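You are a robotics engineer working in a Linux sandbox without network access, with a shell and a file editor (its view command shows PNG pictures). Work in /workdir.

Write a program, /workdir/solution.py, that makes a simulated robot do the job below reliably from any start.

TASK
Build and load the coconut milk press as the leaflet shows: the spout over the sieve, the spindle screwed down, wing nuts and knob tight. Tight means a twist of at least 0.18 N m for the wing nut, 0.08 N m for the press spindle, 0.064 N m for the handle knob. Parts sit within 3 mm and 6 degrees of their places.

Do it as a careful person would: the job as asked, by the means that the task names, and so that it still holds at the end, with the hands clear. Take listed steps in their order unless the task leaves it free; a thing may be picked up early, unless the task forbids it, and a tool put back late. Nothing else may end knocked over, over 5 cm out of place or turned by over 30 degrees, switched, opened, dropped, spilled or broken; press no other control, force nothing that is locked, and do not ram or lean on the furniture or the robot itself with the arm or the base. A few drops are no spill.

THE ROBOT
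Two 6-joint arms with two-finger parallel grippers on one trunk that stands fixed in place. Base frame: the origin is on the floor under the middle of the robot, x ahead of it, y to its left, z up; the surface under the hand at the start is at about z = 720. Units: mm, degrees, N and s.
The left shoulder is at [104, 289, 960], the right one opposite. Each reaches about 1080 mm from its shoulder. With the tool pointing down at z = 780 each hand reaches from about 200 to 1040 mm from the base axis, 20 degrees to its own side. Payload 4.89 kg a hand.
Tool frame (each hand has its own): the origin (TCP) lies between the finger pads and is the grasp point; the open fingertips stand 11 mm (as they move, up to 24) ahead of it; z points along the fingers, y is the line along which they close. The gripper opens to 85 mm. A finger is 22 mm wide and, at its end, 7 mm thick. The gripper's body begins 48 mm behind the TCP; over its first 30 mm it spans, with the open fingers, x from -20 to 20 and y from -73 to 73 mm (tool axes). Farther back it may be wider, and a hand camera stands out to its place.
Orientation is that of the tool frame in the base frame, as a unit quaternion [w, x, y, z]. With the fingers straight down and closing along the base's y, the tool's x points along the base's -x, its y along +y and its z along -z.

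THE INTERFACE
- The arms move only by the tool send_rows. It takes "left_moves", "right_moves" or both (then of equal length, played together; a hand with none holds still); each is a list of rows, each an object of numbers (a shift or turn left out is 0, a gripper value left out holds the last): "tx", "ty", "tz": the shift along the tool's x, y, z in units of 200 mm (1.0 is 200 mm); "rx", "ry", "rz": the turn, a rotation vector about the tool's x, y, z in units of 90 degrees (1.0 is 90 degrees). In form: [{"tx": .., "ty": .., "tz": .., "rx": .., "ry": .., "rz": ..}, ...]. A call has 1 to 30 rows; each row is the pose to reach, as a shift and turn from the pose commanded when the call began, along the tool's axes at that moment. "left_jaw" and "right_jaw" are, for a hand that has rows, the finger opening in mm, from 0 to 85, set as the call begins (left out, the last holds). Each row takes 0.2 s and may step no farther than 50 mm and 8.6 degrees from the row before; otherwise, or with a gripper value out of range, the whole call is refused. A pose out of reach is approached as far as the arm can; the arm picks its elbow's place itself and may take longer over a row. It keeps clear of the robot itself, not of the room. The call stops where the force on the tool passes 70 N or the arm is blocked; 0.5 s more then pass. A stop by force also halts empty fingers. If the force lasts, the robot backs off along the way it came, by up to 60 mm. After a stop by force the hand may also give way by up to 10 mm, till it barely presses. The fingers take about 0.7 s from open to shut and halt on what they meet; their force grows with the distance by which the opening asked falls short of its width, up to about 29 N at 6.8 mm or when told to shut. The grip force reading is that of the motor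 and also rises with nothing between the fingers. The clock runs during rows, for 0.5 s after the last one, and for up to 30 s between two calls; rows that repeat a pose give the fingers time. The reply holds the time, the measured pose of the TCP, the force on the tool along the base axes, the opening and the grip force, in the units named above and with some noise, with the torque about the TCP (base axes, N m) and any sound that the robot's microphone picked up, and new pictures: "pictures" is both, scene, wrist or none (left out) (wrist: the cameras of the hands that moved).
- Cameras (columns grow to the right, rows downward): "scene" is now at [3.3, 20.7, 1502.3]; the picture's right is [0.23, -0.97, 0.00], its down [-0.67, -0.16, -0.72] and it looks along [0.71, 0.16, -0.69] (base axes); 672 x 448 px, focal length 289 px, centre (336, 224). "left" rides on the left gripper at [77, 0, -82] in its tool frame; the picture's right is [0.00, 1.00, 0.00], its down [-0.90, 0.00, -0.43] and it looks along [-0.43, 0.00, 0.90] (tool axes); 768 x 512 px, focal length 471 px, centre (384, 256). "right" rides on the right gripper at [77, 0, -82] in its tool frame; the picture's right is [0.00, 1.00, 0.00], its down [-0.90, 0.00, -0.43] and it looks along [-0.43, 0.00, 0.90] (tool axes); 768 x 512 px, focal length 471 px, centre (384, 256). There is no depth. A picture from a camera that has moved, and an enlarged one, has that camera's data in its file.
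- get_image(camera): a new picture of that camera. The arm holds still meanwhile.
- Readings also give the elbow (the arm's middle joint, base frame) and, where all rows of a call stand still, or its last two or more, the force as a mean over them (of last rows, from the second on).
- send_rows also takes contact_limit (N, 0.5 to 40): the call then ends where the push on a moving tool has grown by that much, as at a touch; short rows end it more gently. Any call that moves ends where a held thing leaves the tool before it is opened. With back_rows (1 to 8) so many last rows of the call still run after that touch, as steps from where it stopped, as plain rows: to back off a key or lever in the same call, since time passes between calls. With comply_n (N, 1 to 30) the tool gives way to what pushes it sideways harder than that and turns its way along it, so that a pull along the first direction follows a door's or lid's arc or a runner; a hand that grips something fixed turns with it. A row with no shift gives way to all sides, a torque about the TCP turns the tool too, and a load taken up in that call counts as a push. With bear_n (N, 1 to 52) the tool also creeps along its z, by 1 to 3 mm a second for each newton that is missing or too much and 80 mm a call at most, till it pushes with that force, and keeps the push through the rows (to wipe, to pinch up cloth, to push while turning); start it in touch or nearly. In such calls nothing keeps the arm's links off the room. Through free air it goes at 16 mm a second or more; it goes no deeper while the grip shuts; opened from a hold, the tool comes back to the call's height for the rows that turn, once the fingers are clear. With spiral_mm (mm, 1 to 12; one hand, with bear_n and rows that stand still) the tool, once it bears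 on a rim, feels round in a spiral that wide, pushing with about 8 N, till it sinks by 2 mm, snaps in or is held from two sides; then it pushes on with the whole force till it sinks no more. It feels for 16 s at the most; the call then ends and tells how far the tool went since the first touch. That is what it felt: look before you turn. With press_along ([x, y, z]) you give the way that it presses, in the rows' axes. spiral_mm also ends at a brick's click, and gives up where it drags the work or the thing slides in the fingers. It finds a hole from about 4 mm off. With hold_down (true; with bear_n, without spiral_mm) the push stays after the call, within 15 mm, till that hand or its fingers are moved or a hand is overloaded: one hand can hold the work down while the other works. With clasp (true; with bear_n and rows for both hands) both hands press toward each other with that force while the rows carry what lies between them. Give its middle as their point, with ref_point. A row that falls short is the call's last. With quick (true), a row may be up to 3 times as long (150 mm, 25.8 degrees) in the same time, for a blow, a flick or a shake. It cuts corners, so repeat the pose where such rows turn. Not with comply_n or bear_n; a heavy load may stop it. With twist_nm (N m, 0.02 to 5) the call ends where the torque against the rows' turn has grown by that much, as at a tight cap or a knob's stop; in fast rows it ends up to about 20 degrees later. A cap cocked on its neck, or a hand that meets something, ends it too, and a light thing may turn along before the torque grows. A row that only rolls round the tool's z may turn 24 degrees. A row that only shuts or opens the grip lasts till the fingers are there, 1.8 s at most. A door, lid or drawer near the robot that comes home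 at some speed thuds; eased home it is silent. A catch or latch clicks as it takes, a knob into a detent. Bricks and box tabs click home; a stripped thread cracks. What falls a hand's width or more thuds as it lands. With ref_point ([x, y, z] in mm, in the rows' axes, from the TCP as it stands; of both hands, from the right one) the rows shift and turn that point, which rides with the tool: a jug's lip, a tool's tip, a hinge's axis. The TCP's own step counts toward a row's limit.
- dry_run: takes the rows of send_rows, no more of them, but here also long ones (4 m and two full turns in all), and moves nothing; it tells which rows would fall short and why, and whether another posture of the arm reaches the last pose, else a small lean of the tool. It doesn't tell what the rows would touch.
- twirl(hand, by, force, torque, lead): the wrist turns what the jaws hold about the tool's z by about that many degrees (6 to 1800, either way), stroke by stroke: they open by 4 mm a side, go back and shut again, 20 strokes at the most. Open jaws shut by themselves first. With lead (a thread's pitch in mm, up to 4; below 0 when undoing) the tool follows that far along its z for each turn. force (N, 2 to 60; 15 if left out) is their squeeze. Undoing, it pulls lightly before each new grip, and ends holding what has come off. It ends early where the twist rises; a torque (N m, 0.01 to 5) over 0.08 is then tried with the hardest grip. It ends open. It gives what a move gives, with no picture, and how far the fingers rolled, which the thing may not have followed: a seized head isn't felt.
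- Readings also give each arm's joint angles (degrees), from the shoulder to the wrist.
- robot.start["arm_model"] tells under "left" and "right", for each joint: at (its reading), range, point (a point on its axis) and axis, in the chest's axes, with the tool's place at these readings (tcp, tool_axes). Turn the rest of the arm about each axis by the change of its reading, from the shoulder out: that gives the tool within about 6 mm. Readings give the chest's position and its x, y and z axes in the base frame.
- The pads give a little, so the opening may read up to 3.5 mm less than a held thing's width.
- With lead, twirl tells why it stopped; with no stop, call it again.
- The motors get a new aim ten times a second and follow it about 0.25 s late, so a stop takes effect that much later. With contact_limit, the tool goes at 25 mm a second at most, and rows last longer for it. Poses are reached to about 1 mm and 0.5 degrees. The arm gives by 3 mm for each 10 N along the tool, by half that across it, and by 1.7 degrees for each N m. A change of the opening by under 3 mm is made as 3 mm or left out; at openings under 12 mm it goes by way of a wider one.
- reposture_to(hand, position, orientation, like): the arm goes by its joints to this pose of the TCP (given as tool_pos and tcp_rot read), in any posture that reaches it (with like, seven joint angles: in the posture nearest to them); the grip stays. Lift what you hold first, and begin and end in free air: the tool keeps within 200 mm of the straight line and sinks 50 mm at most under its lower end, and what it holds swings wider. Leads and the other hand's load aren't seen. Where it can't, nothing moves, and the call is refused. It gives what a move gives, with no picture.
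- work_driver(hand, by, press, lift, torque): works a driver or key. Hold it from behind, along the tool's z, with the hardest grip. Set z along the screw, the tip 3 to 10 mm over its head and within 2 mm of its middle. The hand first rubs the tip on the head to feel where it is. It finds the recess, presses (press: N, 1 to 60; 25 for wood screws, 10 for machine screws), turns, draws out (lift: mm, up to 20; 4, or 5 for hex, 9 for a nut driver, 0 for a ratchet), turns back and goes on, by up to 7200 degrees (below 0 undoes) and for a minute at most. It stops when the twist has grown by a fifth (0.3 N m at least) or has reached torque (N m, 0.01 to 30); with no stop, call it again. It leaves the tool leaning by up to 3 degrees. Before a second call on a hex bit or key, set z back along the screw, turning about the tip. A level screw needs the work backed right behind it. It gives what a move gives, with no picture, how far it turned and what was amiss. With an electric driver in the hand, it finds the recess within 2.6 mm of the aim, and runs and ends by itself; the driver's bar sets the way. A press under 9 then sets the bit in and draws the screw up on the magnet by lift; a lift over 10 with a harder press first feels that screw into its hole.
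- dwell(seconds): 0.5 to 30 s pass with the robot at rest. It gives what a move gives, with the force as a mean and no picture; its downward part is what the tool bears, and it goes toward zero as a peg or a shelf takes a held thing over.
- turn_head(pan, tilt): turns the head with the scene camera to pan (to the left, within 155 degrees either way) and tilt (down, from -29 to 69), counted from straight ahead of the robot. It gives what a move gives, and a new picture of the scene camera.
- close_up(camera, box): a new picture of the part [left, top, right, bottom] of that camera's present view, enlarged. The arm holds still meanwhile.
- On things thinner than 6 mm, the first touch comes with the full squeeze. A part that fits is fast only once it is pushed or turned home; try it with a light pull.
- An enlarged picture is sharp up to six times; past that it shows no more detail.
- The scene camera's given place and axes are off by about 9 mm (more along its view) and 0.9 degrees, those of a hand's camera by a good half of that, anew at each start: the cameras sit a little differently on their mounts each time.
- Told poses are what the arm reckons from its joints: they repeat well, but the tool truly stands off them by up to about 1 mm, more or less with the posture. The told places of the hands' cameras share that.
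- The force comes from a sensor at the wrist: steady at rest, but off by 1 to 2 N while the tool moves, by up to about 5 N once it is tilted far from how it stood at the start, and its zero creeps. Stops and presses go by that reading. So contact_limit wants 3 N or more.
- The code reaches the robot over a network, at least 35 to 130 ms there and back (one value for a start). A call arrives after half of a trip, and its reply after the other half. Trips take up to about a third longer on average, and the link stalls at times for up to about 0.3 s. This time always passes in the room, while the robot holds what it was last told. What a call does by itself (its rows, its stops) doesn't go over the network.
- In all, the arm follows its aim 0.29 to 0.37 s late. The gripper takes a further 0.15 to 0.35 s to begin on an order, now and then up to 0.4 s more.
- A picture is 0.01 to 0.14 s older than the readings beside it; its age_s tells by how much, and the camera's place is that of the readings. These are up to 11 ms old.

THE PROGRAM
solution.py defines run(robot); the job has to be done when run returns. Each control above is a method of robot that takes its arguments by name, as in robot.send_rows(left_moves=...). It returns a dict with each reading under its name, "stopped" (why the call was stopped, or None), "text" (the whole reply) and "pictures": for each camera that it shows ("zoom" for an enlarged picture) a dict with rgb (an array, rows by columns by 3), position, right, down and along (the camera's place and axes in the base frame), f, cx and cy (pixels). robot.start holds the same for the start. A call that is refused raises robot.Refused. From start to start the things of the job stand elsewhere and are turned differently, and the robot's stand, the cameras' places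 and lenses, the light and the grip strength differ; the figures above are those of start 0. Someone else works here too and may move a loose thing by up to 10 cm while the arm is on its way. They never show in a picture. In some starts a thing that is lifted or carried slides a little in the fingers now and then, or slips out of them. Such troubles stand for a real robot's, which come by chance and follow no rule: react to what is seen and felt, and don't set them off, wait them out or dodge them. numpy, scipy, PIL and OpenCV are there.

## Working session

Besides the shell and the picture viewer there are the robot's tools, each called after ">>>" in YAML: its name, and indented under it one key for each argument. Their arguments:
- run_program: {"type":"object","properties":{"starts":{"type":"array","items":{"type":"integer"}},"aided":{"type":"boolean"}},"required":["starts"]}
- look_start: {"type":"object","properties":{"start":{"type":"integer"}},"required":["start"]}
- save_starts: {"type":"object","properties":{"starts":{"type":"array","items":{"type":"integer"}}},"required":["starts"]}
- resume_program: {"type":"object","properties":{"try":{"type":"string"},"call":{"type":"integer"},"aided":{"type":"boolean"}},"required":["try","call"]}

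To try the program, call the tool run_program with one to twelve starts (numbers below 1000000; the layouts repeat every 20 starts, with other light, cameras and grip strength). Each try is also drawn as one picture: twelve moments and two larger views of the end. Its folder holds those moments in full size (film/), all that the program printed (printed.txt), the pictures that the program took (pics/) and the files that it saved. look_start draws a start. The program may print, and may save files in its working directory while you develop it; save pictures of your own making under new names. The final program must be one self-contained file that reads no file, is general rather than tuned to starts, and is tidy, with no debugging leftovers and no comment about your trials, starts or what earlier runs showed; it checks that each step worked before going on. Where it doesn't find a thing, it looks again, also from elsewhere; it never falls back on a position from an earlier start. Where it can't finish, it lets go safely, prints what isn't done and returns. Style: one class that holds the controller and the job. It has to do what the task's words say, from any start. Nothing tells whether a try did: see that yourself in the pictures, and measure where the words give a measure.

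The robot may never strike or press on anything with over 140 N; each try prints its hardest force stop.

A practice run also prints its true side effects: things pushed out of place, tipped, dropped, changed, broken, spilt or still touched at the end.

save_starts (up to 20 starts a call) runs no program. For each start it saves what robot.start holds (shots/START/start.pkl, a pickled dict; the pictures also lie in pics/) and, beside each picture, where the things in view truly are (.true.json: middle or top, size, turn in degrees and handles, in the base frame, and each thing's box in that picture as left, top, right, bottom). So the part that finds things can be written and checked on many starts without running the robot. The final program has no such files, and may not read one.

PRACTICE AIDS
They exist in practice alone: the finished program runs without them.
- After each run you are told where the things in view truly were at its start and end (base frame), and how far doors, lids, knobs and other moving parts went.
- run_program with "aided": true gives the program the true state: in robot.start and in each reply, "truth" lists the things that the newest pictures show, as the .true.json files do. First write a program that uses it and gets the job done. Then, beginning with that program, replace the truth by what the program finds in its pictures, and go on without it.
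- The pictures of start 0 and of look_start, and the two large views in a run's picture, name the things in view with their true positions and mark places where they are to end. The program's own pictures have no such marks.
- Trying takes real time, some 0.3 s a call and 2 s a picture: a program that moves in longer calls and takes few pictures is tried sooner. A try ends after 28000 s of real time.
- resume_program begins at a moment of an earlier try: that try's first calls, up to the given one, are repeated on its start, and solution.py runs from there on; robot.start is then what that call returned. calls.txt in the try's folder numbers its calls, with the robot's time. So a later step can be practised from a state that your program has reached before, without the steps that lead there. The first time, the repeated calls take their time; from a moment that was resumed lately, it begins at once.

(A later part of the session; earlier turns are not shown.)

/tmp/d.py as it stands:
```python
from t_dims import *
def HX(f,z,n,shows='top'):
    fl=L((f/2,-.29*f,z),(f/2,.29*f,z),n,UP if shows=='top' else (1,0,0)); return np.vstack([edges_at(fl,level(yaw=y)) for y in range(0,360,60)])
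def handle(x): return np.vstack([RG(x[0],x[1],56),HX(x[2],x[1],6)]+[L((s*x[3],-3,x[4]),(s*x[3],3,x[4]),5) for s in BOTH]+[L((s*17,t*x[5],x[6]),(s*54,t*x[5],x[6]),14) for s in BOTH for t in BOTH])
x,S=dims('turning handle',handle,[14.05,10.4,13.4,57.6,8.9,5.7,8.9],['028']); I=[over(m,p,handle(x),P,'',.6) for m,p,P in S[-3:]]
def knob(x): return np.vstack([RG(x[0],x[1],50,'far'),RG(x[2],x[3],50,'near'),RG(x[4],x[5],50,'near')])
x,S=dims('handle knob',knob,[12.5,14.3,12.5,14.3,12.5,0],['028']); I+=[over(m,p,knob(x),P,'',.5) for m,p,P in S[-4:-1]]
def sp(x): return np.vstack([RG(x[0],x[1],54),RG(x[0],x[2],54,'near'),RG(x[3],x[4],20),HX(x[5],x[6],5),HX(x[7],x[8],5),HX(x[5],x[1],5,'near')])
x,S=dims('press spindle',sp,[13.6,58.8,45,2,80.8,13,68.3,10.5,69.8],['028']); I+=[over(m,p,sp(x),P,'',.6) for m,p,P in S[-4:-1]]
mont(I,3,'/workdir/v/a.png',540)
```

```bash
cd /workdir/dev; cat src/a.py src/b.py
```

```text
"""Builds and loads the coconut milk press.

Every part is found by fitting a model of its edges to pictures of the hand cameras, measured again in
the fingers, set down under a force limit and checked in a further picture. Threads are turned until
the wrist feels the twist asked for. Units: mm, degrees, N; poses are 4 x 4 matrices in the base frame,
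and a point of a picture is the complex number column + row * 1j.
"""
import itertools
from types import SimpleNamespace as Record

import cv2
import numpy as np
from numpy.linalg import inv, norm
from scipy.optimize import least_squares
from scipy.spatial import cKDTree
from scipy.spatial.transform import Rotation

TABLE = 720.0
TRAY_FLOOR = 4.0
UP = np.array([0.0, 0.0, 1.0])
BOTH = (-1, 1)
SIDES = {'left': 1, 'right': -1}


# ---------------------------------------------------------------------------------------------- poses

def unit(vector):
    return vector / norm(vector)


def wrap(angle, period=360.0):
    return (angle + period / 2) % period - period / 2


def sine(angle):
    return np.sin(np.radians(angle))


def frame(position=(0, 0, 0), turn=(0, 0, 0)):
    """The pose with this position and rotation vector."""
    pose = np.eye(4)
    pose[:3, :3] = Rotation.from_rotvec(turn, degrees=True).as_matrix()
    pose[:3, 3] = position
    return pose


def level(x=0.0, y=0.0, z=0.0, yaw=0.0):
    return frame((x, y, z), (0, 0, yaw))


def raised(pose, height):
    return level(z=height) @ pose


def turn_of(pose):
    return Rotation.from_matrix(pose[:3, :3]).as_rotvec(degrees=True)


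def yaw_of(pose):
    return np.degrees(np.arctan2(-pose[0, 1], pose[1, 1]))


def tilt_of(pose):
    return np.degrees(np.arccos(np.clip(pose[2, 2], -1, 1)))


def on_table(pose):
    return level(*pose[:2, 3], TABLE, yaw_of(pose))


def apart(one, other):
    """The level distance between two poses."""
    return norm(one[:2, 3] - other[:2, 3])


def carry(pose, points):
    return points @ pose[:3, :3].T + pose[:3, 3]


def lattice(*axes):
    return np.array(np.meshgrid(*axes, indexing='ij'), float).reshape(len(axes), -1).T


def ticks(half_range, step):
    return np.arange(-(half_range // step), half_range // step + 1) * step


# --------------------------------------------------------------------------------------------- shapes
# Edges are rows of point, tangent, the side from which they show, and how far beside the point they
# show on a round rod. Solids are upright prisms with a rounded rectangle as their outline: rows of x, y,
# yaw, two half lengths, radius, wall, bottom and top.

def ring(radius, z, x=0.0, y=0.0, shows='top'):
    """A level circle that shows from the top or the bottom, or only on its near or far side."""
    count = int(np.clip(4 * radius, 20, 90))
    angles = (np.arange(count) + 0.5) * 2 * np.pi / count
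    outward = np.c_[np.cos(angles), np.sin(angles), np.zeros(count)]
    facing = {'top': 0 * outward + UP, 'bottom': 0 * outward - UP, 'near': outward, 'far': -outward}[shows]
    return np.c_[outward * radius + (x, y, z), np.cross(UP, outward), facing, np.zeros(count)]


def line(start, end, facing=UP, beside=0.0, gap=1.3):
    start, end = np.array(start, float), np.array(end, float)
    count = int(np.clip(norm(end - start) / gap, 5, 35))
    shares = (np.arange(count)[:, None] + 0.5) / count
    return np.c_[start + shares * (end - start), np.tile(np.r_[unit(end - start), facing, beside], (count, 1))]


def rod(start, end, radius):
    return np.vstack([line(start, end, beside=side * radius) for side in BOTH])


def band(low, bottom, high, top):
    """A round body with the radius low at its bottom and high at its top, as it shows lying on its side."""
    sides = np.vstack([line((0, 0, bottom), (0, 0, top), (-1, 0, 0), side, gap=0.7) for side in BOTH])
    sides[:, 9] *= np.interp(sides[:, 2], (bottom, top), (low, high))
    return np.vstack([sides, ring(low, bottom, shows='near'), ring(high, top, shows='near')])


def rectangle(a, b, z, corner=0.0):
    return np.vstack([line((corner - a, s * b, z), (a - corner, s * b, z)) for s in BOTH]
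                     + [line((s * a, corner - b, z), (s * a, b - corner, z)) for s in BOTH])


def hexagon(across_flats, z, shows='top'):
    flat = line((across_flats / 2, -0.29 * across_flats, z), (across_flats / 2, 0.29 * across_flats, z),
                UP if shows == 'top' else (1, 0, 0))
    return np.vstack([edges_at(flat, level(yaw=yaw)) for yaw in range(0, 360, 60)])


def edges_at(edges, pose):
    turn = pose[:3, :3].T
    return np.c_[carry(pose, edges[:, :3]), edges[:, 3:6] @ turn, edges[:, 6:9] @ turn, edges[:, 9]]


def outline(edges, eye):
    """The edges with those of rods set where the eye sees them."""
    side, radius = np.cross(edges[:, 3:6], eye - edges[:, :3]), edges[:, 9:]
    points = edges[:, :3] + radius * side / np.sqrt(((side ** 2).sum(1, keepdims=True) - radius ** 2).clip(1))
    return np.c_[points, edges[:, 3:9], 0 * radius]


def solid(radius, top, a=0.0, b=0.0, x=0.0, y=0.0, wall=1e4, bottom=0.0):
    return np.array([[x, y, 0.0, a, b, radius, wall, bottom, top]])


def solids_at(solids, pose):
    moved = solids.copy()
    moved[:, :2] = carry(pose, solids[:, :3] * (1, 1, 0))[:, :2]
    moved[:, 2] += yaw_of(pose)
    moved[:, 7:] += pose[2, 3]
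    return moved


def outside(points, solids):
    """How far each point lies outside the outline of each solid, seen from above."""
    x, y, yaw, a, b, radius = solids.T[:6]
    local = (points[..., :1] - x + 1j * (points[..., 1:2] - y)) * np.exp(-1j * np.radians(yaw))
    dx, dy = abs(local.real) - a, abs(local.imag) - b
    return np.hypot(dx.clip(0), dy.clip(0)) + np.maximum(dx, dy).clip(None, 0) - radius


def clearance(points, solids):
    """How far each point lies from the wall of each solid, outside or inside, seen from above."""
    distance = outside(points, solids)
    return np.maximum(distance, -solids[:, 6] - distance)


def needed_rise(points, solids, beside, above):
    """How far the points have to rise to pass beside or above all solids by these margins."""
    points = points[points[:, 2] < solids[:, 8].max() + above]
    return np.max(solids[:, 8] + above - points[:, 2:], where=clearance(points, solids) < beside, initial=0.0)


def in_sight(edges, solids, eye):
    """The edges that no solid hides from the eye."""
    shown = np.ones(len(edges), bool)
    points = edges[:, :3]
    for one in solids:
        wall, bottom, top = one[6:]
        heights = np.linspace(np.maximum(points[:, 2], bottom), top, 12)
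        rays = points + (eye - points) * ((heights - points[:, 2]) / (eye[2] - points[:, 2]))[..., None]
        distance = outside(rays, one[None])[..., 0]
        shown &= (points[:, 2] > top - 3) | (distance.min(0) > -1) | (distance.max(0) < 1 - wall)
    return edges[shown]


def tip_reach(opening):
    """How far the fingertips stand ahead of the TCP."""
    return np.interp(opening, (0, 12, 25, 40, 56, 70, 85), (24.2, 24.5, 23.9, 22.7, 20.0, 16.6, 11.0))


def block(*bounds):
    return lattice(*(np.linspace(low, high, int((high - low) / 8) + 2) for low, high in bounds))


def finger_points(opening, side):
    tip, pad = tip_reach(opening), opening / 2
    return np.vstack([block((-11, 11), (pad, pad + 7), (tip - 9, tip)),
                      block((-11, 11), (pad, pad + 14), (tip - 39, tip - 9)),
                      block((-20, 20), (pad + 8, 63 + opening / 8.5), (-90, -15))]) * (1, side, 1)


def hand_points(opening):
    """Points all over the gripper and its camera, in the tool's frame."""
    return np.vstack([finger_points(opening, side) for side in BOTH]
                     + [block((-20, 20), (-45, 45), (-56, -48)), block((-54, 98), (-16, 16), (-98, -83)),
                        block((-38, 38), (-38, 38), (-110, -102)), block((-38, 38), (-38, 38), (-165, -160)),
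                        lattice(ticks(56, 14), ticks(56, 14), (-205, -245, -290))])


def grip(width, tips, squeeze=0.0, yaws=range(0, 360, 15), spots=((0, 0),), x=0.0):
    """A way to hold a part: the height of the fingertips over its foot, the headings that the hand may
    have, and where it may stand, across and along its closing line, from the point x of the part."""
    opening = min(width + 10, 85)
    return Record(width=width, tips=tips, squeeze=squeeze, open=opening, spots=spots,
                  stances=[level(x, yaw=yaw) @ level(*spot) for spot in spots for yaw in yaws],
                  points=np.vstack([hand_points(opening)] + [finger_points(width, side) for side in BOTH]))


def abreast(*distances):
    """Spots for a grip at these distances to both sides."""
    return [(side * distance, 0) for distance in distances for side in BOTH]


def holding(way, lean):
    """The tool's pose over a stance of a grip, leaning about its closing line. Except on a wall, the pads
    bear near their lower corners, so that they keep a good length of the part."""
    corner = 0.0 if way.spots[0][1] else np.clip(lean / 4, -7, 7)
    height = way.tips + (11 - abs(corner)) * abs(sine(lean)) + 4 * sine(90 - lean)
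    return frame((0, 0, height), (0, 180 - lean, 0)) @ level(-corner, 0, 4 - tip_reach(way.width))


def shape(rings, solids, tint, probe, lines=(), period=0, **more):
    """A kind of thing. Its rings are round about its axis; its tint shows on the probe, a circle given as
    radius and height; it looks the same after a turn by period, which is 0 for a round thing."""
    edges, solids = np.vstack([*rings, *lines]), np.vstack(solids)
    hull = np.vstack([edges[:, :3], edges[:, :3] * (1, 1, 0)])
    return Record(**{**dict(rings=np.vstack(rings), edges=edges, solids=solids, hull=hull, tint=tint,
                            probe=ring(*probe)[:, :3], period=period, height=solids[:, 8].max(),
                            core=solids[0, 4] + solids[0, 5],
                            support=0.45, roughness=0.3, mark=None, count=1, entry=0.0, fall=0.0, play=0.0,
                            spare=[], push=None, thread=None, upright=None, rest=np.eye(4), slant=np.eye(4),
                            sway=(0, 0, min(period, 180) / 2)), **more})


def altered(part, **changes):
    return Record(**{**vars(part), **changes})


def fallen(part, tilt, sides=(), way=None, yaw=0, spare=(), **more):
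    """A part that leans, or lies and shows these sides, as a shape of its own. Its grip closes along the
    axis of the tilt, rest is the part's pose in its frame, and in_hand is the part as it shows in that grip.
    What the wrist can't take out of the tilt is left as slant: from there it tips upright by itself."""
    way = way or part.grip
    edges = np.vstack([part.edges if part.period == 180 else part.rings, *sides])
    body = edges[:, :3] if sides else part.hull
    rest = frame(turn=(0, tilt, 0)) @ level(z=-way.tips - 6, yaw=yaw)
    waist, slant = -carry(rest, body)[:, 2].min(), max(tilt - 90, 0)
    rest = raised(rest, waist)
    way = grip(way.width, max(waist - 6, 2), way.squeeze, (0, 180), way.spots[:1])
    x, _, height = max(carry(rest, body), key=lambda point: point[2])
    return altered(
        part, rings=edges_at(edges, rest), edges=edges_at(edges, rest), hull=carry(rest, body), height=height,
        probe=carry(rest, sides[0][:, :3] * UP if sides else part.probe), period=360, mark=None, fall=10,
        upright=part, rest=rest, sway=(0, 12, 10), grip=way, spare=[way, *spare],
        push=grip(0, height, x=x) if sides else None,
        slant=frame((0, 0, part.core * sine(slant)), (0, slant, 0)) @ level(yaw=yaw),
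        in_hand=altered(part, edges=np.vstack([part.edges, edges]), upright=part), **more)


def kind(things, part):
    return [thing for thing in things if thing.part is part]


def thread(pitch, snug, twist, step, opening):
    """A thread of six turns. The running down ends at the twist snug; the tightening goes on by so many
    degrees a step, up to twist (N m). With this opening the fingers swing back clear of the part."""
    return Record(pitch=pitch, turns=6, snug=snug, twist=twist, step=step, open=opening)


# Tints: bounds of log(red / green), log(blue / green) and brightness.
TEAL = ((-2.0, -0.13), (-0.22, 0.25), (20, 256))
WHITE = ((-0.25, 0.15), (-0.25, 0.2), (70, 256))
STEEL = ((-0.4, 0.15), (-0.25, 0.3), (35, 256))
ORANGE = ((0.1, 1.2), (-2.0, -0.08), (60, 256))
BLUE = ((-1.8, -0.1), (0.1, 1.2), (40, 256))
BROWN = ((0.03, 0.8), (-1.0, 0.08), (15, 256))
RED = ((0.12, 2.5), (-0.4, 0.3), (20, 256))
BRASS = ((-0.1, 0.7), (-2.5, 0.03), (25, 256))
BLACK = ((-0.35, 0.25), (-0.25, 0.35), (0, 80))

POSTS = (-88.0, 88.0)
STAND = shape(
    rings=[ring(58.2, 61.6), ring(54.7, 61.6)],
    lines=[ring(27.8, 16.8, y=-96), ring(24.2, 16.8, y=-96), rectangle(115, 60, 55.7)]
    + [line((-112, -139.3, 12.6), (112, -139.3, 12.6))] + [line((s * 115, -137, 12.6), (s * 115, -66, 12.6)) for s in BOTH]
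    + [ring(radius, z, x=x) for x in POSTS for radius, z in ((7.1, 164.9), (3.0, 194.9))],
    solids=[solid(0, 58, 115, 60), solid(0, 14, 115, 40, y=-100), solid(58, 62, wall=3),
            solid(27.5, 17, y=-96, wall=3)]
    + [solid(radius, top, x=x) for x in POSTS for radius, top in ((7, 165), (4, 195))],
    tint=BROWN, probe=(40, 58), period=360, support=0.5)
TRAY = Record(edges=rectangle(137.3, 149.8, 9.5, corner=25),
              solids=np.vstack([solid(12, TRAY_FLOOR - 1, 125.5, 138), solid(12, 12, 125.5, 138, wall=5)]))
HOLDER = solid(16, 22)
LEAFLET = solid(0, 270, 100, 220, x=145)

# entry: how far a part slides into its place; fall: how far over its place it may be let go, where the
# fingers can't follow it in; play: how far it may be set off the middle of what takes it; spare: grips
# to shift it with where the proper one is blocked; push: where shut fingers press to drag it.
BEAKER = shape(
    rings=[ring(27.6, 36), ring(24.15, 36), ring(22.2, 0, shows='near')], solids=[solid(27.6, 36, wall=3.4)],
    tint=WHITE, probe=(25.9, 36), hand='left', entry=3, play=1,
    grip=grip(54, 18, squeeze=49), spare=[grip(6, 22, spots=((0, 25.5),))])
SIEVE = shape(
    rings=[ring(29.1, 21), ring(19.35, 21), ring(29.1, 14.2, shows='near')], solids=[solid(29, 21, wall=9.7)],
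    tint=ORANGE, probe=(24, 21), hand='left', entry=14, fall=4,
    grip=grip(57.6, 12.5, squeeze=52), spare=[grip(12.5, 14, spots=((0, 22.8),))], push=grip(0, 2))
SPOUT = rod((0, -56, 12), (0, -85, 11.2), 5)
PAN = shape(
    rings=[ring(52.1, 26.1), ring(48.8, 26.1)], mark=SPOUT,
    lines=[SPOUT, SPOUT] + [edges_at(rectangle(3.7, 3, 14), level(yaw=yaw) @ level(45)) for yaw in range(45, 360, 90)],
    solids=[solid(52.1, 26, wall=3.3), solid(5, 17, b=15, y=-68, bottom=6)],
    tint=STEEL, probe=(50.5, 26), period=360, sway=(0, 0, 20), support=0.4, hand='left', entry=4, play=1,
    grip=grip(4, 9, yaws=[s * yaw for s in BOTH for yaw in (22, 68, 90, 112, 158)], spots=((0, 50.5), (0, -50.5))))
DISH = shape(
    rings=[ring(40.6, 18.8), ring(38.4, 18.8), ring(40.3, 0, shows='near')], solids=[solid(40.6, 19, wall=2.2)],
    tint=BLUE, probe=(39.5, 19), hand='left', entry=22, fall=18,
    grip=grip(80.8, 12.5, squeeze=74), spare=[grip(3.8, 9, spots=((0, 38.8),))], push=grip(0, 5))
CYLINDER = shape(
    rings=[ring(36.2, 66), ring(33, 66), ring(36.2, 0, shows='near')], solids=[solid(36.2, 66, wall=3.2)],
    tint=STEEL, probe=(34.6, 66), hand='left', entry=17, play=1,
    grip=grip(72, 44, squeeze=65), spare=[grip(5, 50, spots=((0, 33.7),))])
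BUNDLE = shape(
    rings=[ring(27.65, 25.1, shows='far'), ring(27.8, 4.8, shows='near'), ring(6.3, 36.5)],
    solids=[solid(28, 36)], tint=WHITE, probe=(14, 33), support=0.3, roughness=0.9,
    hand='left', entry=66, fall=62, play=2.5, grip=grip(55.6, 16, squeeze=52), push=grip(0, 36))
PLUNGER = shape(
    rings=[ring(32.2, 7.4), ring(10.7, 39.3), ring(31.8, 0, shows='near')], solids=[solid(32, 8), solid(11, 40)],
    tint=BROWN, probe=(24, 7.5), hand='right', entry=30, fall=10,
    grip=grip(22, 28, squeeze=15), push=grip(0, 40))
BEAM = shape(
    rings=[ring(6.55, 15.4)], lines=[rectangle(104.9, 14.9, 15.3)] + [ring(4.7, 15.3, x=x) for x in POSTS],
    solids=[solid(0, 16, 105, 15)], tint=RED, probe=(11, 16), period=180, hand='right', entry=30,
    grip=grip(30, 2.5, yaws=(0, 180), spots=abreast(0, 50)), spare=[grip(30, 10, yaws=(0, 180))],
    push=grip(0, 16))
NUT = shape(
    rings=[ring(8.55, 9.65), ring(4.3, 9.65)],
    lines=[line((s * x0, t * 1.9, z0), (s * x1, t * 1.9, z1)) for s in BOTH for t in BOTH
           for x0, z0, x1, z1 in ((6.5, 11, 10.5, 19), (11.5, 19.6, 17, 19.6))],
    solids=[solid(8.5, 10), solid(2, 21, a=17, bottom=4)], tint=STEEL, probe=(6.4, 10), period=180, count=2,
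    hand='right', entry=6.5, thread=thread(1.25, snug=0.1, twist=0.3, step=2.5, opening=48),
    grip=grip(16.7, 2, yaws=(0, 180)),
    spare=[grip(4, 11.5, yaws=(0, 180), spots=abreast(13, 21)), grip(37, 10, yaws=(90, 270))])
SPINDLE = shape(
    rings=[ring(13.6, 58.8), ring(13.6, 45, shows='near'), ring(2, 80.8)],
    lines=[hexagon(13, 68.2), hexagon(10.5, 69.8), hexagon(13, 58.8, shows='near')],
    solids=[solid(13.6, 59, bottom=45), solid(7.4, 70), solid(3, 81)], tint=BRASS, probe=(10.8, 59), period=60,
    hand='right', entry=27.5, thread=thread(1.75, snug=0.08, twist=0.2, step=1.8, opening=37),
    grip=grip(26.8, 46))
HANDLE = shape(
    rings=[ring(14, 10.8)],
    lines=[hexagon(13.6, 10.8)] + [line((s * 57.8, -3, 9), (s * 57.8, 3, 9)) for s in BOTH]
    + [line((s * 17, t * 5.9, 7.8), (s * 54, t * 5.9, 7.8), gap=2.6) for s in BOTH for t in BOTH],
    solids=[solid(14, 11), solid(6, 10, a=52)], tint=RED, probe=(11, 11), period=180, hand='right', entry=22,
    grip=grip(28.2, 2, yaws=(0, 180)),
    spare=[grip(11.4, 4.5, yaws=(0, 180), spots=abreast(30, 46))], push=grip(0, 11))
KNOB = shape(
    rings=[ring(12.6, 13.75), ring(12.9, 1.1, shows='near')], solids=[solid(13, 18)], tint=BLACK, probe=(9, 16),
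    support=0.35, hand='right', entry=5, thread=thread(1.0, snug=0.08, twist=0.16, step=1.5, opening=36),
    grip=grip(25.4, 2), spare=[grip(25.4, 9)], push=grip(0, 18))

FALLEN = [fallen(part, tilt) for part in (BEAKER, SIEVE, PAN, CYLINDER, BUNDLE, PLUNGER, BEAM, HANDLE)
          for tilt in (12, 26)]
WING = ((10.9, 1.8), (18.5, 10.4), (18.6, 19), (16.3, 20.8), (11.2, 20.4), (6, 11))
NUT_SIDE = [edges_at(band(8.4, 0, 8.4, 9.65), level(yaw=-90)), ring(8.4, 0, shows='bottom'), ring(4, 0, shows='bottom')]
NUT_SIDE += [line((s * x0, 1.9, z0), (s * x1, 1.9, z1), (0, 1, 0), gap=0.6)
             for s in BOTH for (x0, z0), (x1, z1) in zip(WING, WING[1:])]
FALLEN += [fallen(NUT, tilt, NUT_SIDE, way=grip(37.5, 12), yaw=90) for tilt in (90, 121)]
FALLEN += [fallen(DISH, 15, way=DISH.spare[0]),
           fallen(BEAKER, 82, [band(22.2, 0, 27.6, 36)]),
           fallen(CYLINDER, 88, [band(36.2, 0, 36.2, 66)]),
           fallen(SPINDLE, 80, [band(5.8, 0, 5.8, 45), band(13.6, 45, 13.6, 58.8), band(7, 58.8, 7, 68),
                                band(2.8, 70, 2.8, 80)], support=0.35,
                  spare=[grip(26.8, 10, yaws=(0, 180), spots=abreast(0, 8)),
                         grip(11.6, 4, yaws=(0, 180), spots=abreast(0, 10), x=-32)])]

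# The leaflet's steps: the part, its place in the stand's frame, and the step that it is centred on.
STEPS = [Record(name=name, part=part, place=level(*place), base=base) for name, part, place, base in (
    ('catch beaker', BEAKER, (0, -96, 14), None),
    ('milk sieve', SIEVE, (0, -96, 36), 'catch beaker'),
    ('drip pan', PAN, (0, 0, 58), None),
    ('strainer dish', DISH, (0, 0, 62), 'drip pan'),
    ('press cylinder', CYLINDER, (0, 0, 67), 'strainer dish'),
    ('coconut bundle', BUNDLE, (0, 0, 67), 'press cylinder'),
    ('plunger', PLUNGER, (0, 0, 103), 'press cylinder'),
    ('cross beam', BEAM, (0, 0, 165), None),
    ('first wing nut', NUT, (POSTS[0], 0, 181), None),
    ('second wing nut', NUT, (POSTS[1], 0, 181), None),
    ('press spindle', SPINDLE, (0, 0, 143.3), 'cross beam'),
    ('turning handle', HANDLE, (0, 0, 202.8), 'press spindle'),
    ('handle knob', KNOB, (0, 0, 214), 'press spindle'))]
```

```bash
cd /workdir/dev; cat src/c.py src/d.py
```

```text
# --------------------------------------------------------------------------------------------- vision

def camera_of(shot, mount=np.eye(4)):
    """The camera of a picture; mount is the correction of its told pose."""
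    told = np.eye(4)
    told[:3] = np.c_[shot['right'], shot['down'], shot['along'], shot['position']]
    told = frame(told[:3, 3], turn_of(told))
    return Record(told=told, pose=told @ mount, f=shot['f'], centre=shot['cx'] + 1j * shot['cy'],
                  free=np.ones(shot['rgb'].shape[:2], np.uint8))


def develop(shot, mount=np.eye(4)):
    """A picture with its camera and the places and directions of the edges in it."""
    picture = camera_of(shot, mount)
    picture.rgb = cv2.GaussianBlur(shot['rgb'].astype(np.float32), (0, 0), 1.0)
    tensor = ((cv2.Sobel(picture.rgb, -1, 1, 0) + 1j * cv2.Sobel(picture.rgb, -1, 0, 1)) ** 2).sum(2)
    strength, normal = np.sqrt(abs(tensor)).astype(np.float32), np.exp(0.5j * np.angle(tensor))
    rows, columns = np.indices(strength.shape)
    pixel = columns + 1j * rows
    ahead, behind = (cv2.remap(strength, at.real.astype(np.float32), at.imag.astype(np.float32), cv2.INTER_LINEAR)
                     for at in (pixel + normal, pixel - normal))
    grain = max(np.median(strength), 1.0)
    crest = (strength > ahead) & (strength > behind) & (strength > 2.5 * grain)
    strength, ahead, behind, picture.normals = strength[crest], ahead[crest], behind[crest], normal[crest]
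    summit = (ahead - behind) / (2 * (2 * strength - ahead - behind))
    picture.spots = pixel[crest] + (0.5 + 0.5j) + picture.normals * summit
    picture.weights = strength ** 2 / (strength ** 2 + (4 * grain) ** 2)
    picture.tree = cKDTree(np.c_[picture.spots.real, picture.spots.imag])
    picture.field = np.zeros((*crest.shape, 1), np.complex64)
    picture.field[crest, 0] = picture.weights * picture.normals ** 2
    return picture


def project(picture, points, pose=None):
    pose = picture.pose if pose is None else pose
    seen = (points - pose[:3, 3]) @ pose[:3, :3]
    return picture.centre + picture.f * (seen[..., 0] + 1j * seen[..., 1]) / np.maximum(seen[..., 2], 10.0)


def pixels_per_mm(picture, point):
    return picture.f / max((point - picture.pose[:3, 3]) @ picture.pose[:3, 2], 50.0)


def sample(image, pixels):
    """The values of an image at these points, and whether each point lies within it."""
    rows, columns = image.shape[:2]
    inside = (abs(pixels.real - columns / 2) < columns / 2 - 3) & (abs(pixels.imag - rows / 2) < rows / 2 - 3)
    pixels = np.where(inside, pixels, 0)
    return image[pixels.imag.astype(int), pixels.real.astype(int)], inside


def blank_out(picture, points):
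    """Marks the part of a picture that a body with these points covers."""
    pixels = project(picture, points)
    cv2.fillConvexPoly(picture.free, cv2.convexHull(np.c_[pixels.real, pixels.imag].astype(np.int32)), 0)


def has_tint(colours, tint):
    red, green, blue = np.moveaxis(np.log(colours + 5), -1, 0)
    values = red - green, blue - green, colours.max(-1)
    return np.all([(low < value) & (value < high) for value, (low, high) in zip(values, tint)], axis=0)


def shows_tint(picture, points, tint):
    colours, inside = sample(picture.rgb, project(picture, points))
    return inside.any() and has_tint(np.median(colours[inside], axis=0), tint)


def trace(picture, edges, shifts=np.zeros(3)):
    """Where the edges lie in a picture, their normals there, which of them show, and which face the camera."""
    points = edges[:, :3] + shifts[..., None, :]
    pixels = project(picture, points)
    normals = 1j * (project(picture, points + 0.1 * edges[:, 3:6]) - pixels)
    free, inside = sample(picture.free, pixels)
    facing = ((picture.pose[:3, 3] - points) * edges[:, 6:9]).sum(-1) > 0
    return pixels, normals / np.maximum(abs(normals), 1e-9), facing & inside & (free > 0), facing


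def agreement(picture, edges, pose, turns, shifts, step):
    """How well the picture's edges agree with the model, to within step, for each turn and each shift."""
    blur = max(0.6 * step * pixels_per_mm(picture, pose[:3, 3]), 1.0)
    field = cv2.GaussianBlur(picture.field.view(np.float32), (0, 0), blur).view(np.complex64)[..., 0] * 2.5 * blur
    edges, scores = edges[::1 + len(edges) // 120], []
    for turn in turns:
        turned = outline(edges_at(edges, pose @ frame(turn=turn)), picture.pose[:3, 3])
        for some in np.array_split(shifts @ pose[:3, :3].T, 1 + len(shifts) // 4000):
            pixels, normals, shown, facing = trace(picture, turned, some)
            along = (sample(field, pixels)[0] * normals.conj() ** 2).real.clip(-0.3, 1)
            scores.append(np.where(shown, along, 0.2 * facing).sum(-1) / (facing.sum(-1) + 1))
    return np.concatenate(scores).reshape(len(turns), -1)


def search(picture, edges, pose, shift, turn, step=None):
    """Yields likely poses within these shifts along, and turns about, the axes of the given one."""
    lever = np.radians(np.percentile(norm(edges[:, :2], axis=1), 90))
    ranges = np.r_[shift, np.multiply(turn, lever)]
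    step = step or max(np.max(shift) / 8, 1.5)
    shifts, turns = (lattice(*(ticks(half, step) for half in three)) for three in (ranges[:3], ranges[3:]))
    scores = agreement(picture, edges, pose, turns / lever, shifts, step)
    while scores.max() > -1:
        best_turn, best_shift = np.unravel_index(scores.argmax(), scores.shape)
        found, finer = pose @ frame(shifts[best_shift], turns[best_turn] / lever), np.minimum(ranges, step)
        if step * pixels_per_mm(picture, found[:3, 3]) > 4:
            found = next(search(picture, edges, found, finer[:3], finer[3:] / lever, step / 2))
        yield found
        scores[np.ix_(norm(turns - turns[best_turn], axis=1) < 4.5 * step,
                      norm(shifts - shifts[best_shift], axis=1) < 2.5 * step)] = -1


def home_in(picture, edges, pose, shift, turn):
    return next(search(picture, edges, pose, shift, turn))


def match(picture, edges, pose, reach):
    """Pairs each point of the model with a like edge of the picture within reach (in pixels)."""
    edges = outline(edges, (inv(pose) @ picture.pose)[:3, 3])
    pixels, normals, shown, facing = trace(picture, edges_at(edges, pose))
    distance, near = picture.tree.query(np.c_[pixels.real, pixels.imag], k=12)
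    crosswise = normals.conj()[:, None]
    across = ((picture.spots[near] - pixels[:, None]) * crosswise).real
    alike = (abs((picture.normals[near] * crosswise).real) > 0.9) & (distance < reach + 1) & shown[:, None]
    merit = alike * picture.weights[near] * (1 - (across / reach) ** 2).clip(0)
    paired = merit.any(1)
    best = near[np.arange(len(near)), merit.argmax(1)][paired]
    return Record(picture=picture, points=edges[paired, :3], normals=normals[paired], spots=picture.spots[best],
                  weights=picture.weights[best], support=merit.max(1).sum() / max(shown.sum(), facing.sum() / 2 + 1))


def misfit(pairs, pose, camera=None):
    pixels = project(pairs.picture, carry(pose, pairs.points), camera)
    return pairs.weights * ((pixels - pairs.spots) * pairs.normals.conj()).real


def solve(residuals, values):
    return least_squares(residuals, values, loss='soft_l1', f_scale=0.4, max_nfev=15).x


def fit(picture, edges, guess, spread, roughness=0.3):
    """The pose near the guess that fits best, and the share of the edges that the picture bears out.
    spread tells how far each of the three shifts and three turns may be off; 0 holds it."""
    spread, values = np.array(spread, float), np.zeros(6)
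    fine = max(1.3, roughness * pixels_per_mm(picture, guess[:3, 3]))

    def moved(by):
        return guess @ frame(by[:3] * spread[:3], by[3:] * spread[3:])

    for reach in (fine + 3, fine + 1.5, fine + 0.5, fine):
        pairs = match(picture, edges, moved(values), reach)
        values = solve(lambda by: np.r_[misfit(pairs, moved(by)), by], values)
    return moved(values), match(picture, edges, moved(values), fine).support


def best_of(fits):
    return max(fits, key=lambda one: one[1])


def measure(picture, part, expected, shift, turn, axes=None):
    """The pose of a part and its support. One that has not fallen is taken to be at the expected height and
    tilt unless a pose within the ranges fits clearly better; these hold along the given axes, else its own."""
    axes = expected if axes is None else axes
    inner, twist = inv(axes) @ expected, 3 if part.period else 0

    def fitted(guess, free):
        return fit(picture, part.edges, guess, (2, 2, 2 * free, free, free, twist), part.roughness)

    guesses = itertools.islice(search(picture, edges_at(part.edges, inner), axes, shift, turn), 4)
    pose, support = best_of(fitted(guess @ inner, 2.5 if part.upright else 1) for guess in guesses)
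    if part.upright:
        return pose, support
    off = inv(expected) @ pose
    flat = expected @ level(off[0, 3], off[1, 3], 0, yaw_of(off))
    sight = inv(flat) @ picture.pose[:, 3]
    flat = flat @ level(*(-off[2, 3] * sight[:2] / (sight[2] - part.height)))
    nearby = home_in(picture, part.edges, expected, (3, 3, 0), (0, 0, 2 * twist))
    plain, bonus = [fitted(guess, 0) for guess in (expected, nearby, flat)], (0.14, 0.12, 0.08)
    return max(zip(plain + [(pose, support)], bonus + (0,)), key=lambda one: one[0][1] + one[1])[0]


def detect(picture, part, middle, radius, floor_at, doubt=0.0):
    """The things of a kind that stand within radius of middle, the surest first. doubt tells how far their
    height, or the camera's place, may be off."""
    step = max(part.core / (7 if part.upright else 10), 2.5)
    turns = lattice([0], [0], range(0, 360, 10) if part.upright else [0])
    shifts = lattice(ticks(radius, step), ticks(radius, step), [0])
    shifts = shifts[sample(picture.free, project(picture, carry(middle, shifts) + part.probe[0, 2] * UP))[1]]
    scores = agreement(picture, part.rings[::1 + len(part.rings) // 45], middle, turns, shifts, step)
    turns, scores, found = turns[scores.argmax(0)], scores.max(0), []
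    least, most = (0.2, 20) if part.upright else (0.25, part.count + 3)
    for _ in range(26 + most):
        best = scores.argmax()
        if scores[best] < least or len(found) >= most:
            break
        scores[norm(shifts - shifts[best], axis=1) < 12] = 0
        pose = home_in(picture, part.rings, middle @ frame(shifts[best], turns[best]), (step, step, 0), (0, 0, 0))
        if shows_tint(picture, carry(pose, part.probe), part.tint):
            pose[2, 3] = floor_at(pose)
            if doubt:
                pose = home_in(picture, part.rings, pose, (doubt / 2, doubt / 2, doubt), (0, 0, 0))
            turn = part.sway if part.upright else (0, 0, part.period / 2)
            guesses = itertools.islice(search(picture, part.edges, pose, (3, 3, 0), turn), 5)
            spread = (2, 2, 1, 1, 2, 3) if part.upright else (2, 2, doubt / 4, doubt / 40, doubt / 40, 3 if part.period else 0)
            fits = (fit(picture, part.edges, guess, spread) for guess in guesses)
            marked = (one for one in fits if part.mark is None or match(picture, part.mark, one[0], 1.5).support > 0.3)
            found += itertools.islice(marked, 1)
    return [Record(part=part, pose=pose, margin=support - part.support)
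            for pose, support in sorted(found, key=lambda one: -one[1]) if support >= part.support]


def calibrate(pictures, edges, poses):
    """From pictures of one thing and its pose in each: its true pose and the camera's mount."""
    first, values = on_table(poses[0]), np.zeros(9)
    leeway = np.array([10, 10, 10, 1.2, 1.2, 1.2])

    def unpack(by):
        return first @ level(by[0], by[1], 0, by[2]), frame(by[3:6], by[6:])

    def residuals(by):
        thing, mount = unpack(by)
        return np.concatenate([misfit(one, thing, one.picture.told @ mount) for one in pairs] + [by[3:] / leeway])

    for reach in (2, 2, 3, 2, 1.5, 1.3):
        pairs = [match(picture, edges, pose, reach) for picture, pose in zip(pictures, poses)]
        values = solve(residuals, solve(residuals, values))
        pose, mount = unpack(values)
        poses = [pose] * len(pictures)
        for picture in pictures:
            picture.pose = picture.told @ mount
    return pose, mount, min(one.support for one in pairs)


# ------------------------------------------------------------------------------------------ kinematics

ROLL_LIMIT = 166.0
GIVE = 0.3    # mm that the hand and its fingers give sideways for each newton
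LEANS = (0, -6, 6, -12, 12, -18, 18, -24, 24, -30, 30, -36, 36, -42)


def describe_arm(name, start):
    """The measures of an arm and the state that is kept for it."""
    model = start['arm_model'][name]
    points, axes = np.array(model['point']), np.array(model['axis'])
    span = sum(norm(np.cross(points[b] - points[a], axes[1])) for a, b in ((1, 3), (3, 4)))
    return Record(name=name, base=points[0] + start['chest position'], span=span,
                  side=(points[5] - points[0]) @ axes[1], link=abs((points[6] - points[5]) @ axes[5]),
                  hand=abs((model['tcp'] - points[5]) @ axes[6]), camera=camera_of(start['pictures'][name]),
                  home=frame((560, 560 * SIDES[name], 1080), (0, 180, 0)), mount=np.eye(4), doubt=20.0,
                  held=None, parked=False)


def wrist(arm, position, axis):
    """For a tool at this position and along this axis: the direction of the last link, and by how much
    the arm could still stretch."""
    centre = position - arm.hand * axis - arm.base
    bearing = np.arctan2(centre[1], centre[0]) - np.arcsin(arm.side / np.hypot(*centre[:2]))
    hinge = np.array([-np.sin(bearing), np.cos(bearing), 0])
    link = unit(np.cross(axis, hinge))
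    return link, arm.span - norm(np.cross(centre - arm.link * link, hinge))


def posture(arm, pose):
    """The angle of the last joint at a tool pose, and by how much the arm could still stretch."""
    link, slack = wrist(arm, pose[:3, 3], pose[:3, 2])
    return np.degrees(np.arctan2(link @ pose[:3, 1], -link @ pose[:3, 0])), slack


def tool_pose(arm, position, axis, roll):
    link, _ = wrist(arm, position, axis)
    pose = frame(position)
    pose[:3, :3] = np.c_[-link, np.cross(link, axis), axis]
    return pose @ level(yaw=roll)


def path(arm, start, goal, step):
    """Poses along the straight line to the goal, near enough for rows, with the last joint in its range."""
    rolls = posture(arm, start)[0], posture(arm, goal)[0]
    count = int(norm(goal[:3, 3] - start[:3, 3]) / step) + 1
    while True:
        shares = np.linspace(0, 1, count + 1)
        mixed = start + shares[:, None, None] * (goal - start)
        poses = [tool_pose(arm, pose[:3, 3], unit(pose[:3, 2]), roll)
                 for pose, roll in zip(mixed, np.interp(shares, (0, 1), rolls))]
        turn = max(norm(turn_of(inv(one) @ other)) for one, other in zip(poses, poses[1:]))
        if turn < 8.3:
            return poses[1:]
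        count = max(count + 1, int(count * turn / 8.3))


def outward_of(arm, pose):
    return unit((pose[:3, 3] - arm.base) * (1, 1, 0))


def viewpoint(arm, target, distance, roll, aside=0.0):
    """The least leaning tool pose from which the target shows above the fingers in the camera's picture."""
    seen_at = arm.eye[:3, 3] + distance * unit(arm.eye[:3, :3] @ (aside, -0.15, 1))
    for lean in range(0, 45, 3):
        axis = outward_of(arm, target) * sine(lean) - UP * sine(90 - lean)
        pose = tool_pose(arm, target[:3, 3] - distance * axis, axis, roll)
        pose[:3, 3] = target[:3, 3] - pose[:3, :3] @ seen_at
        if posture(arm, pose)[1] > 25:
            break
    return pose


def strain(arm, pose, way, solids, fall=0.0):
    """How awkward a tool pose is for a grip; endless where it is blocked or can't be reached from above."""
    roll, slack = posture(arm, pose)
    slack, lean = min(slack, posture(arm, raised(pose, max(975 - pose[2, 3], 45)))[1]), 180 - tilt_of(pose)
    if abs(roll) > ROLL_LIMIT or slack < 4 or lean > 58:
        return np.inf
    points = carry(pose, way.points)
    rise = needed_rise(points, solids, 2.5, 1.5)
    if rise > fall:
        return np.inf
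    tight = sum(needed_rise(points, solids, margin, 1.5) > rise + 2 for margin in (6, 12))
    return abs(roll) / 20 + 4 * max(lean - 43, 0) + 6 * tight


def plan_carry(arm, part, way, pose, places, solids):
    """The easiest way to take a part from its pose to one of the places: the tool's pose in the part's
    frame and the index of the place. None if there is no way."""
    known = {}

    def strain_at(tool, fall):
        key = (tool.round(2) + 0.0).tobytes()
        if key not in known:
            known[key] = strain(arm, tool, way, solids, fall)
        return known[key]

    least, best = np.inf, None
    for lean, stance in itertools.product(LEANS, way.stances):
        hold = stance @ holding(way, lean)
        cost = max(-lean, 1.7 * lean) + norm(stance[:2, 3]) / 5
        cost += strain_at(pose @ hold, 0.0) if cost < least else 0
        for index, place in enumerate(places):
            if cost >= least:
                break
            total = cost + strain_at(place @ hold, part.fall)
            if total < least:
                least, best = total, (hold, index)
    return best


def stance(plan, heading, height):
    """The tool's pose in a plan for turning."""
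    return plan.axis @ level(z=height + 0.3, yaw=heading) @ plan.hold


def plan_turning(arms, part, place, solids):
    """The arm that turns a threaded part best, the frame whose z it turns about, the tool's pose in that
    frame, and the first and last heading of a stroke. An arm that is short of reach slants that axis a
    little, or leans the tool and makes shorter strokes. None if there is no way."""
    way = part.grip
    for (slant, lean), arm in itertools.product(((0, 0), (3, 0), (0, 18), (6, 0), (0, 26), (9, 0), (0, 34)), arms):
        pivot = level(z=way.tips + 4)
        axis = (level(*place[:3, 3]) @ raised(pivot, 19 * sine(slant))
                @ frame(turn=slant * np.cross(outward_of(arm, place), UP)) @ inv(pivot))
        hold = holding(way, lean)
        yaws = posture(arm, axis @ holding(way, 0))[0] + np.arange(160, -161, -5)
        free = [strain(arm, axis @ level(yaw=yaw) @ hold, way, solids) < np.inf for yaw in yaws]
        runs = [[yaw for yaw, _ in run] for good, run in itertools.groupby(zip(yaws, free), lambda one: one[1]) if good]
        run = max(runs, key=len, default=[0])
        if run[0] - run[-1] >= (185 if part is NUT else 100):
            return Record(arm=arm, axis=axis, hold=hold, first=run[0], last=run[-1], upright=lean == 0)
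    return None
```

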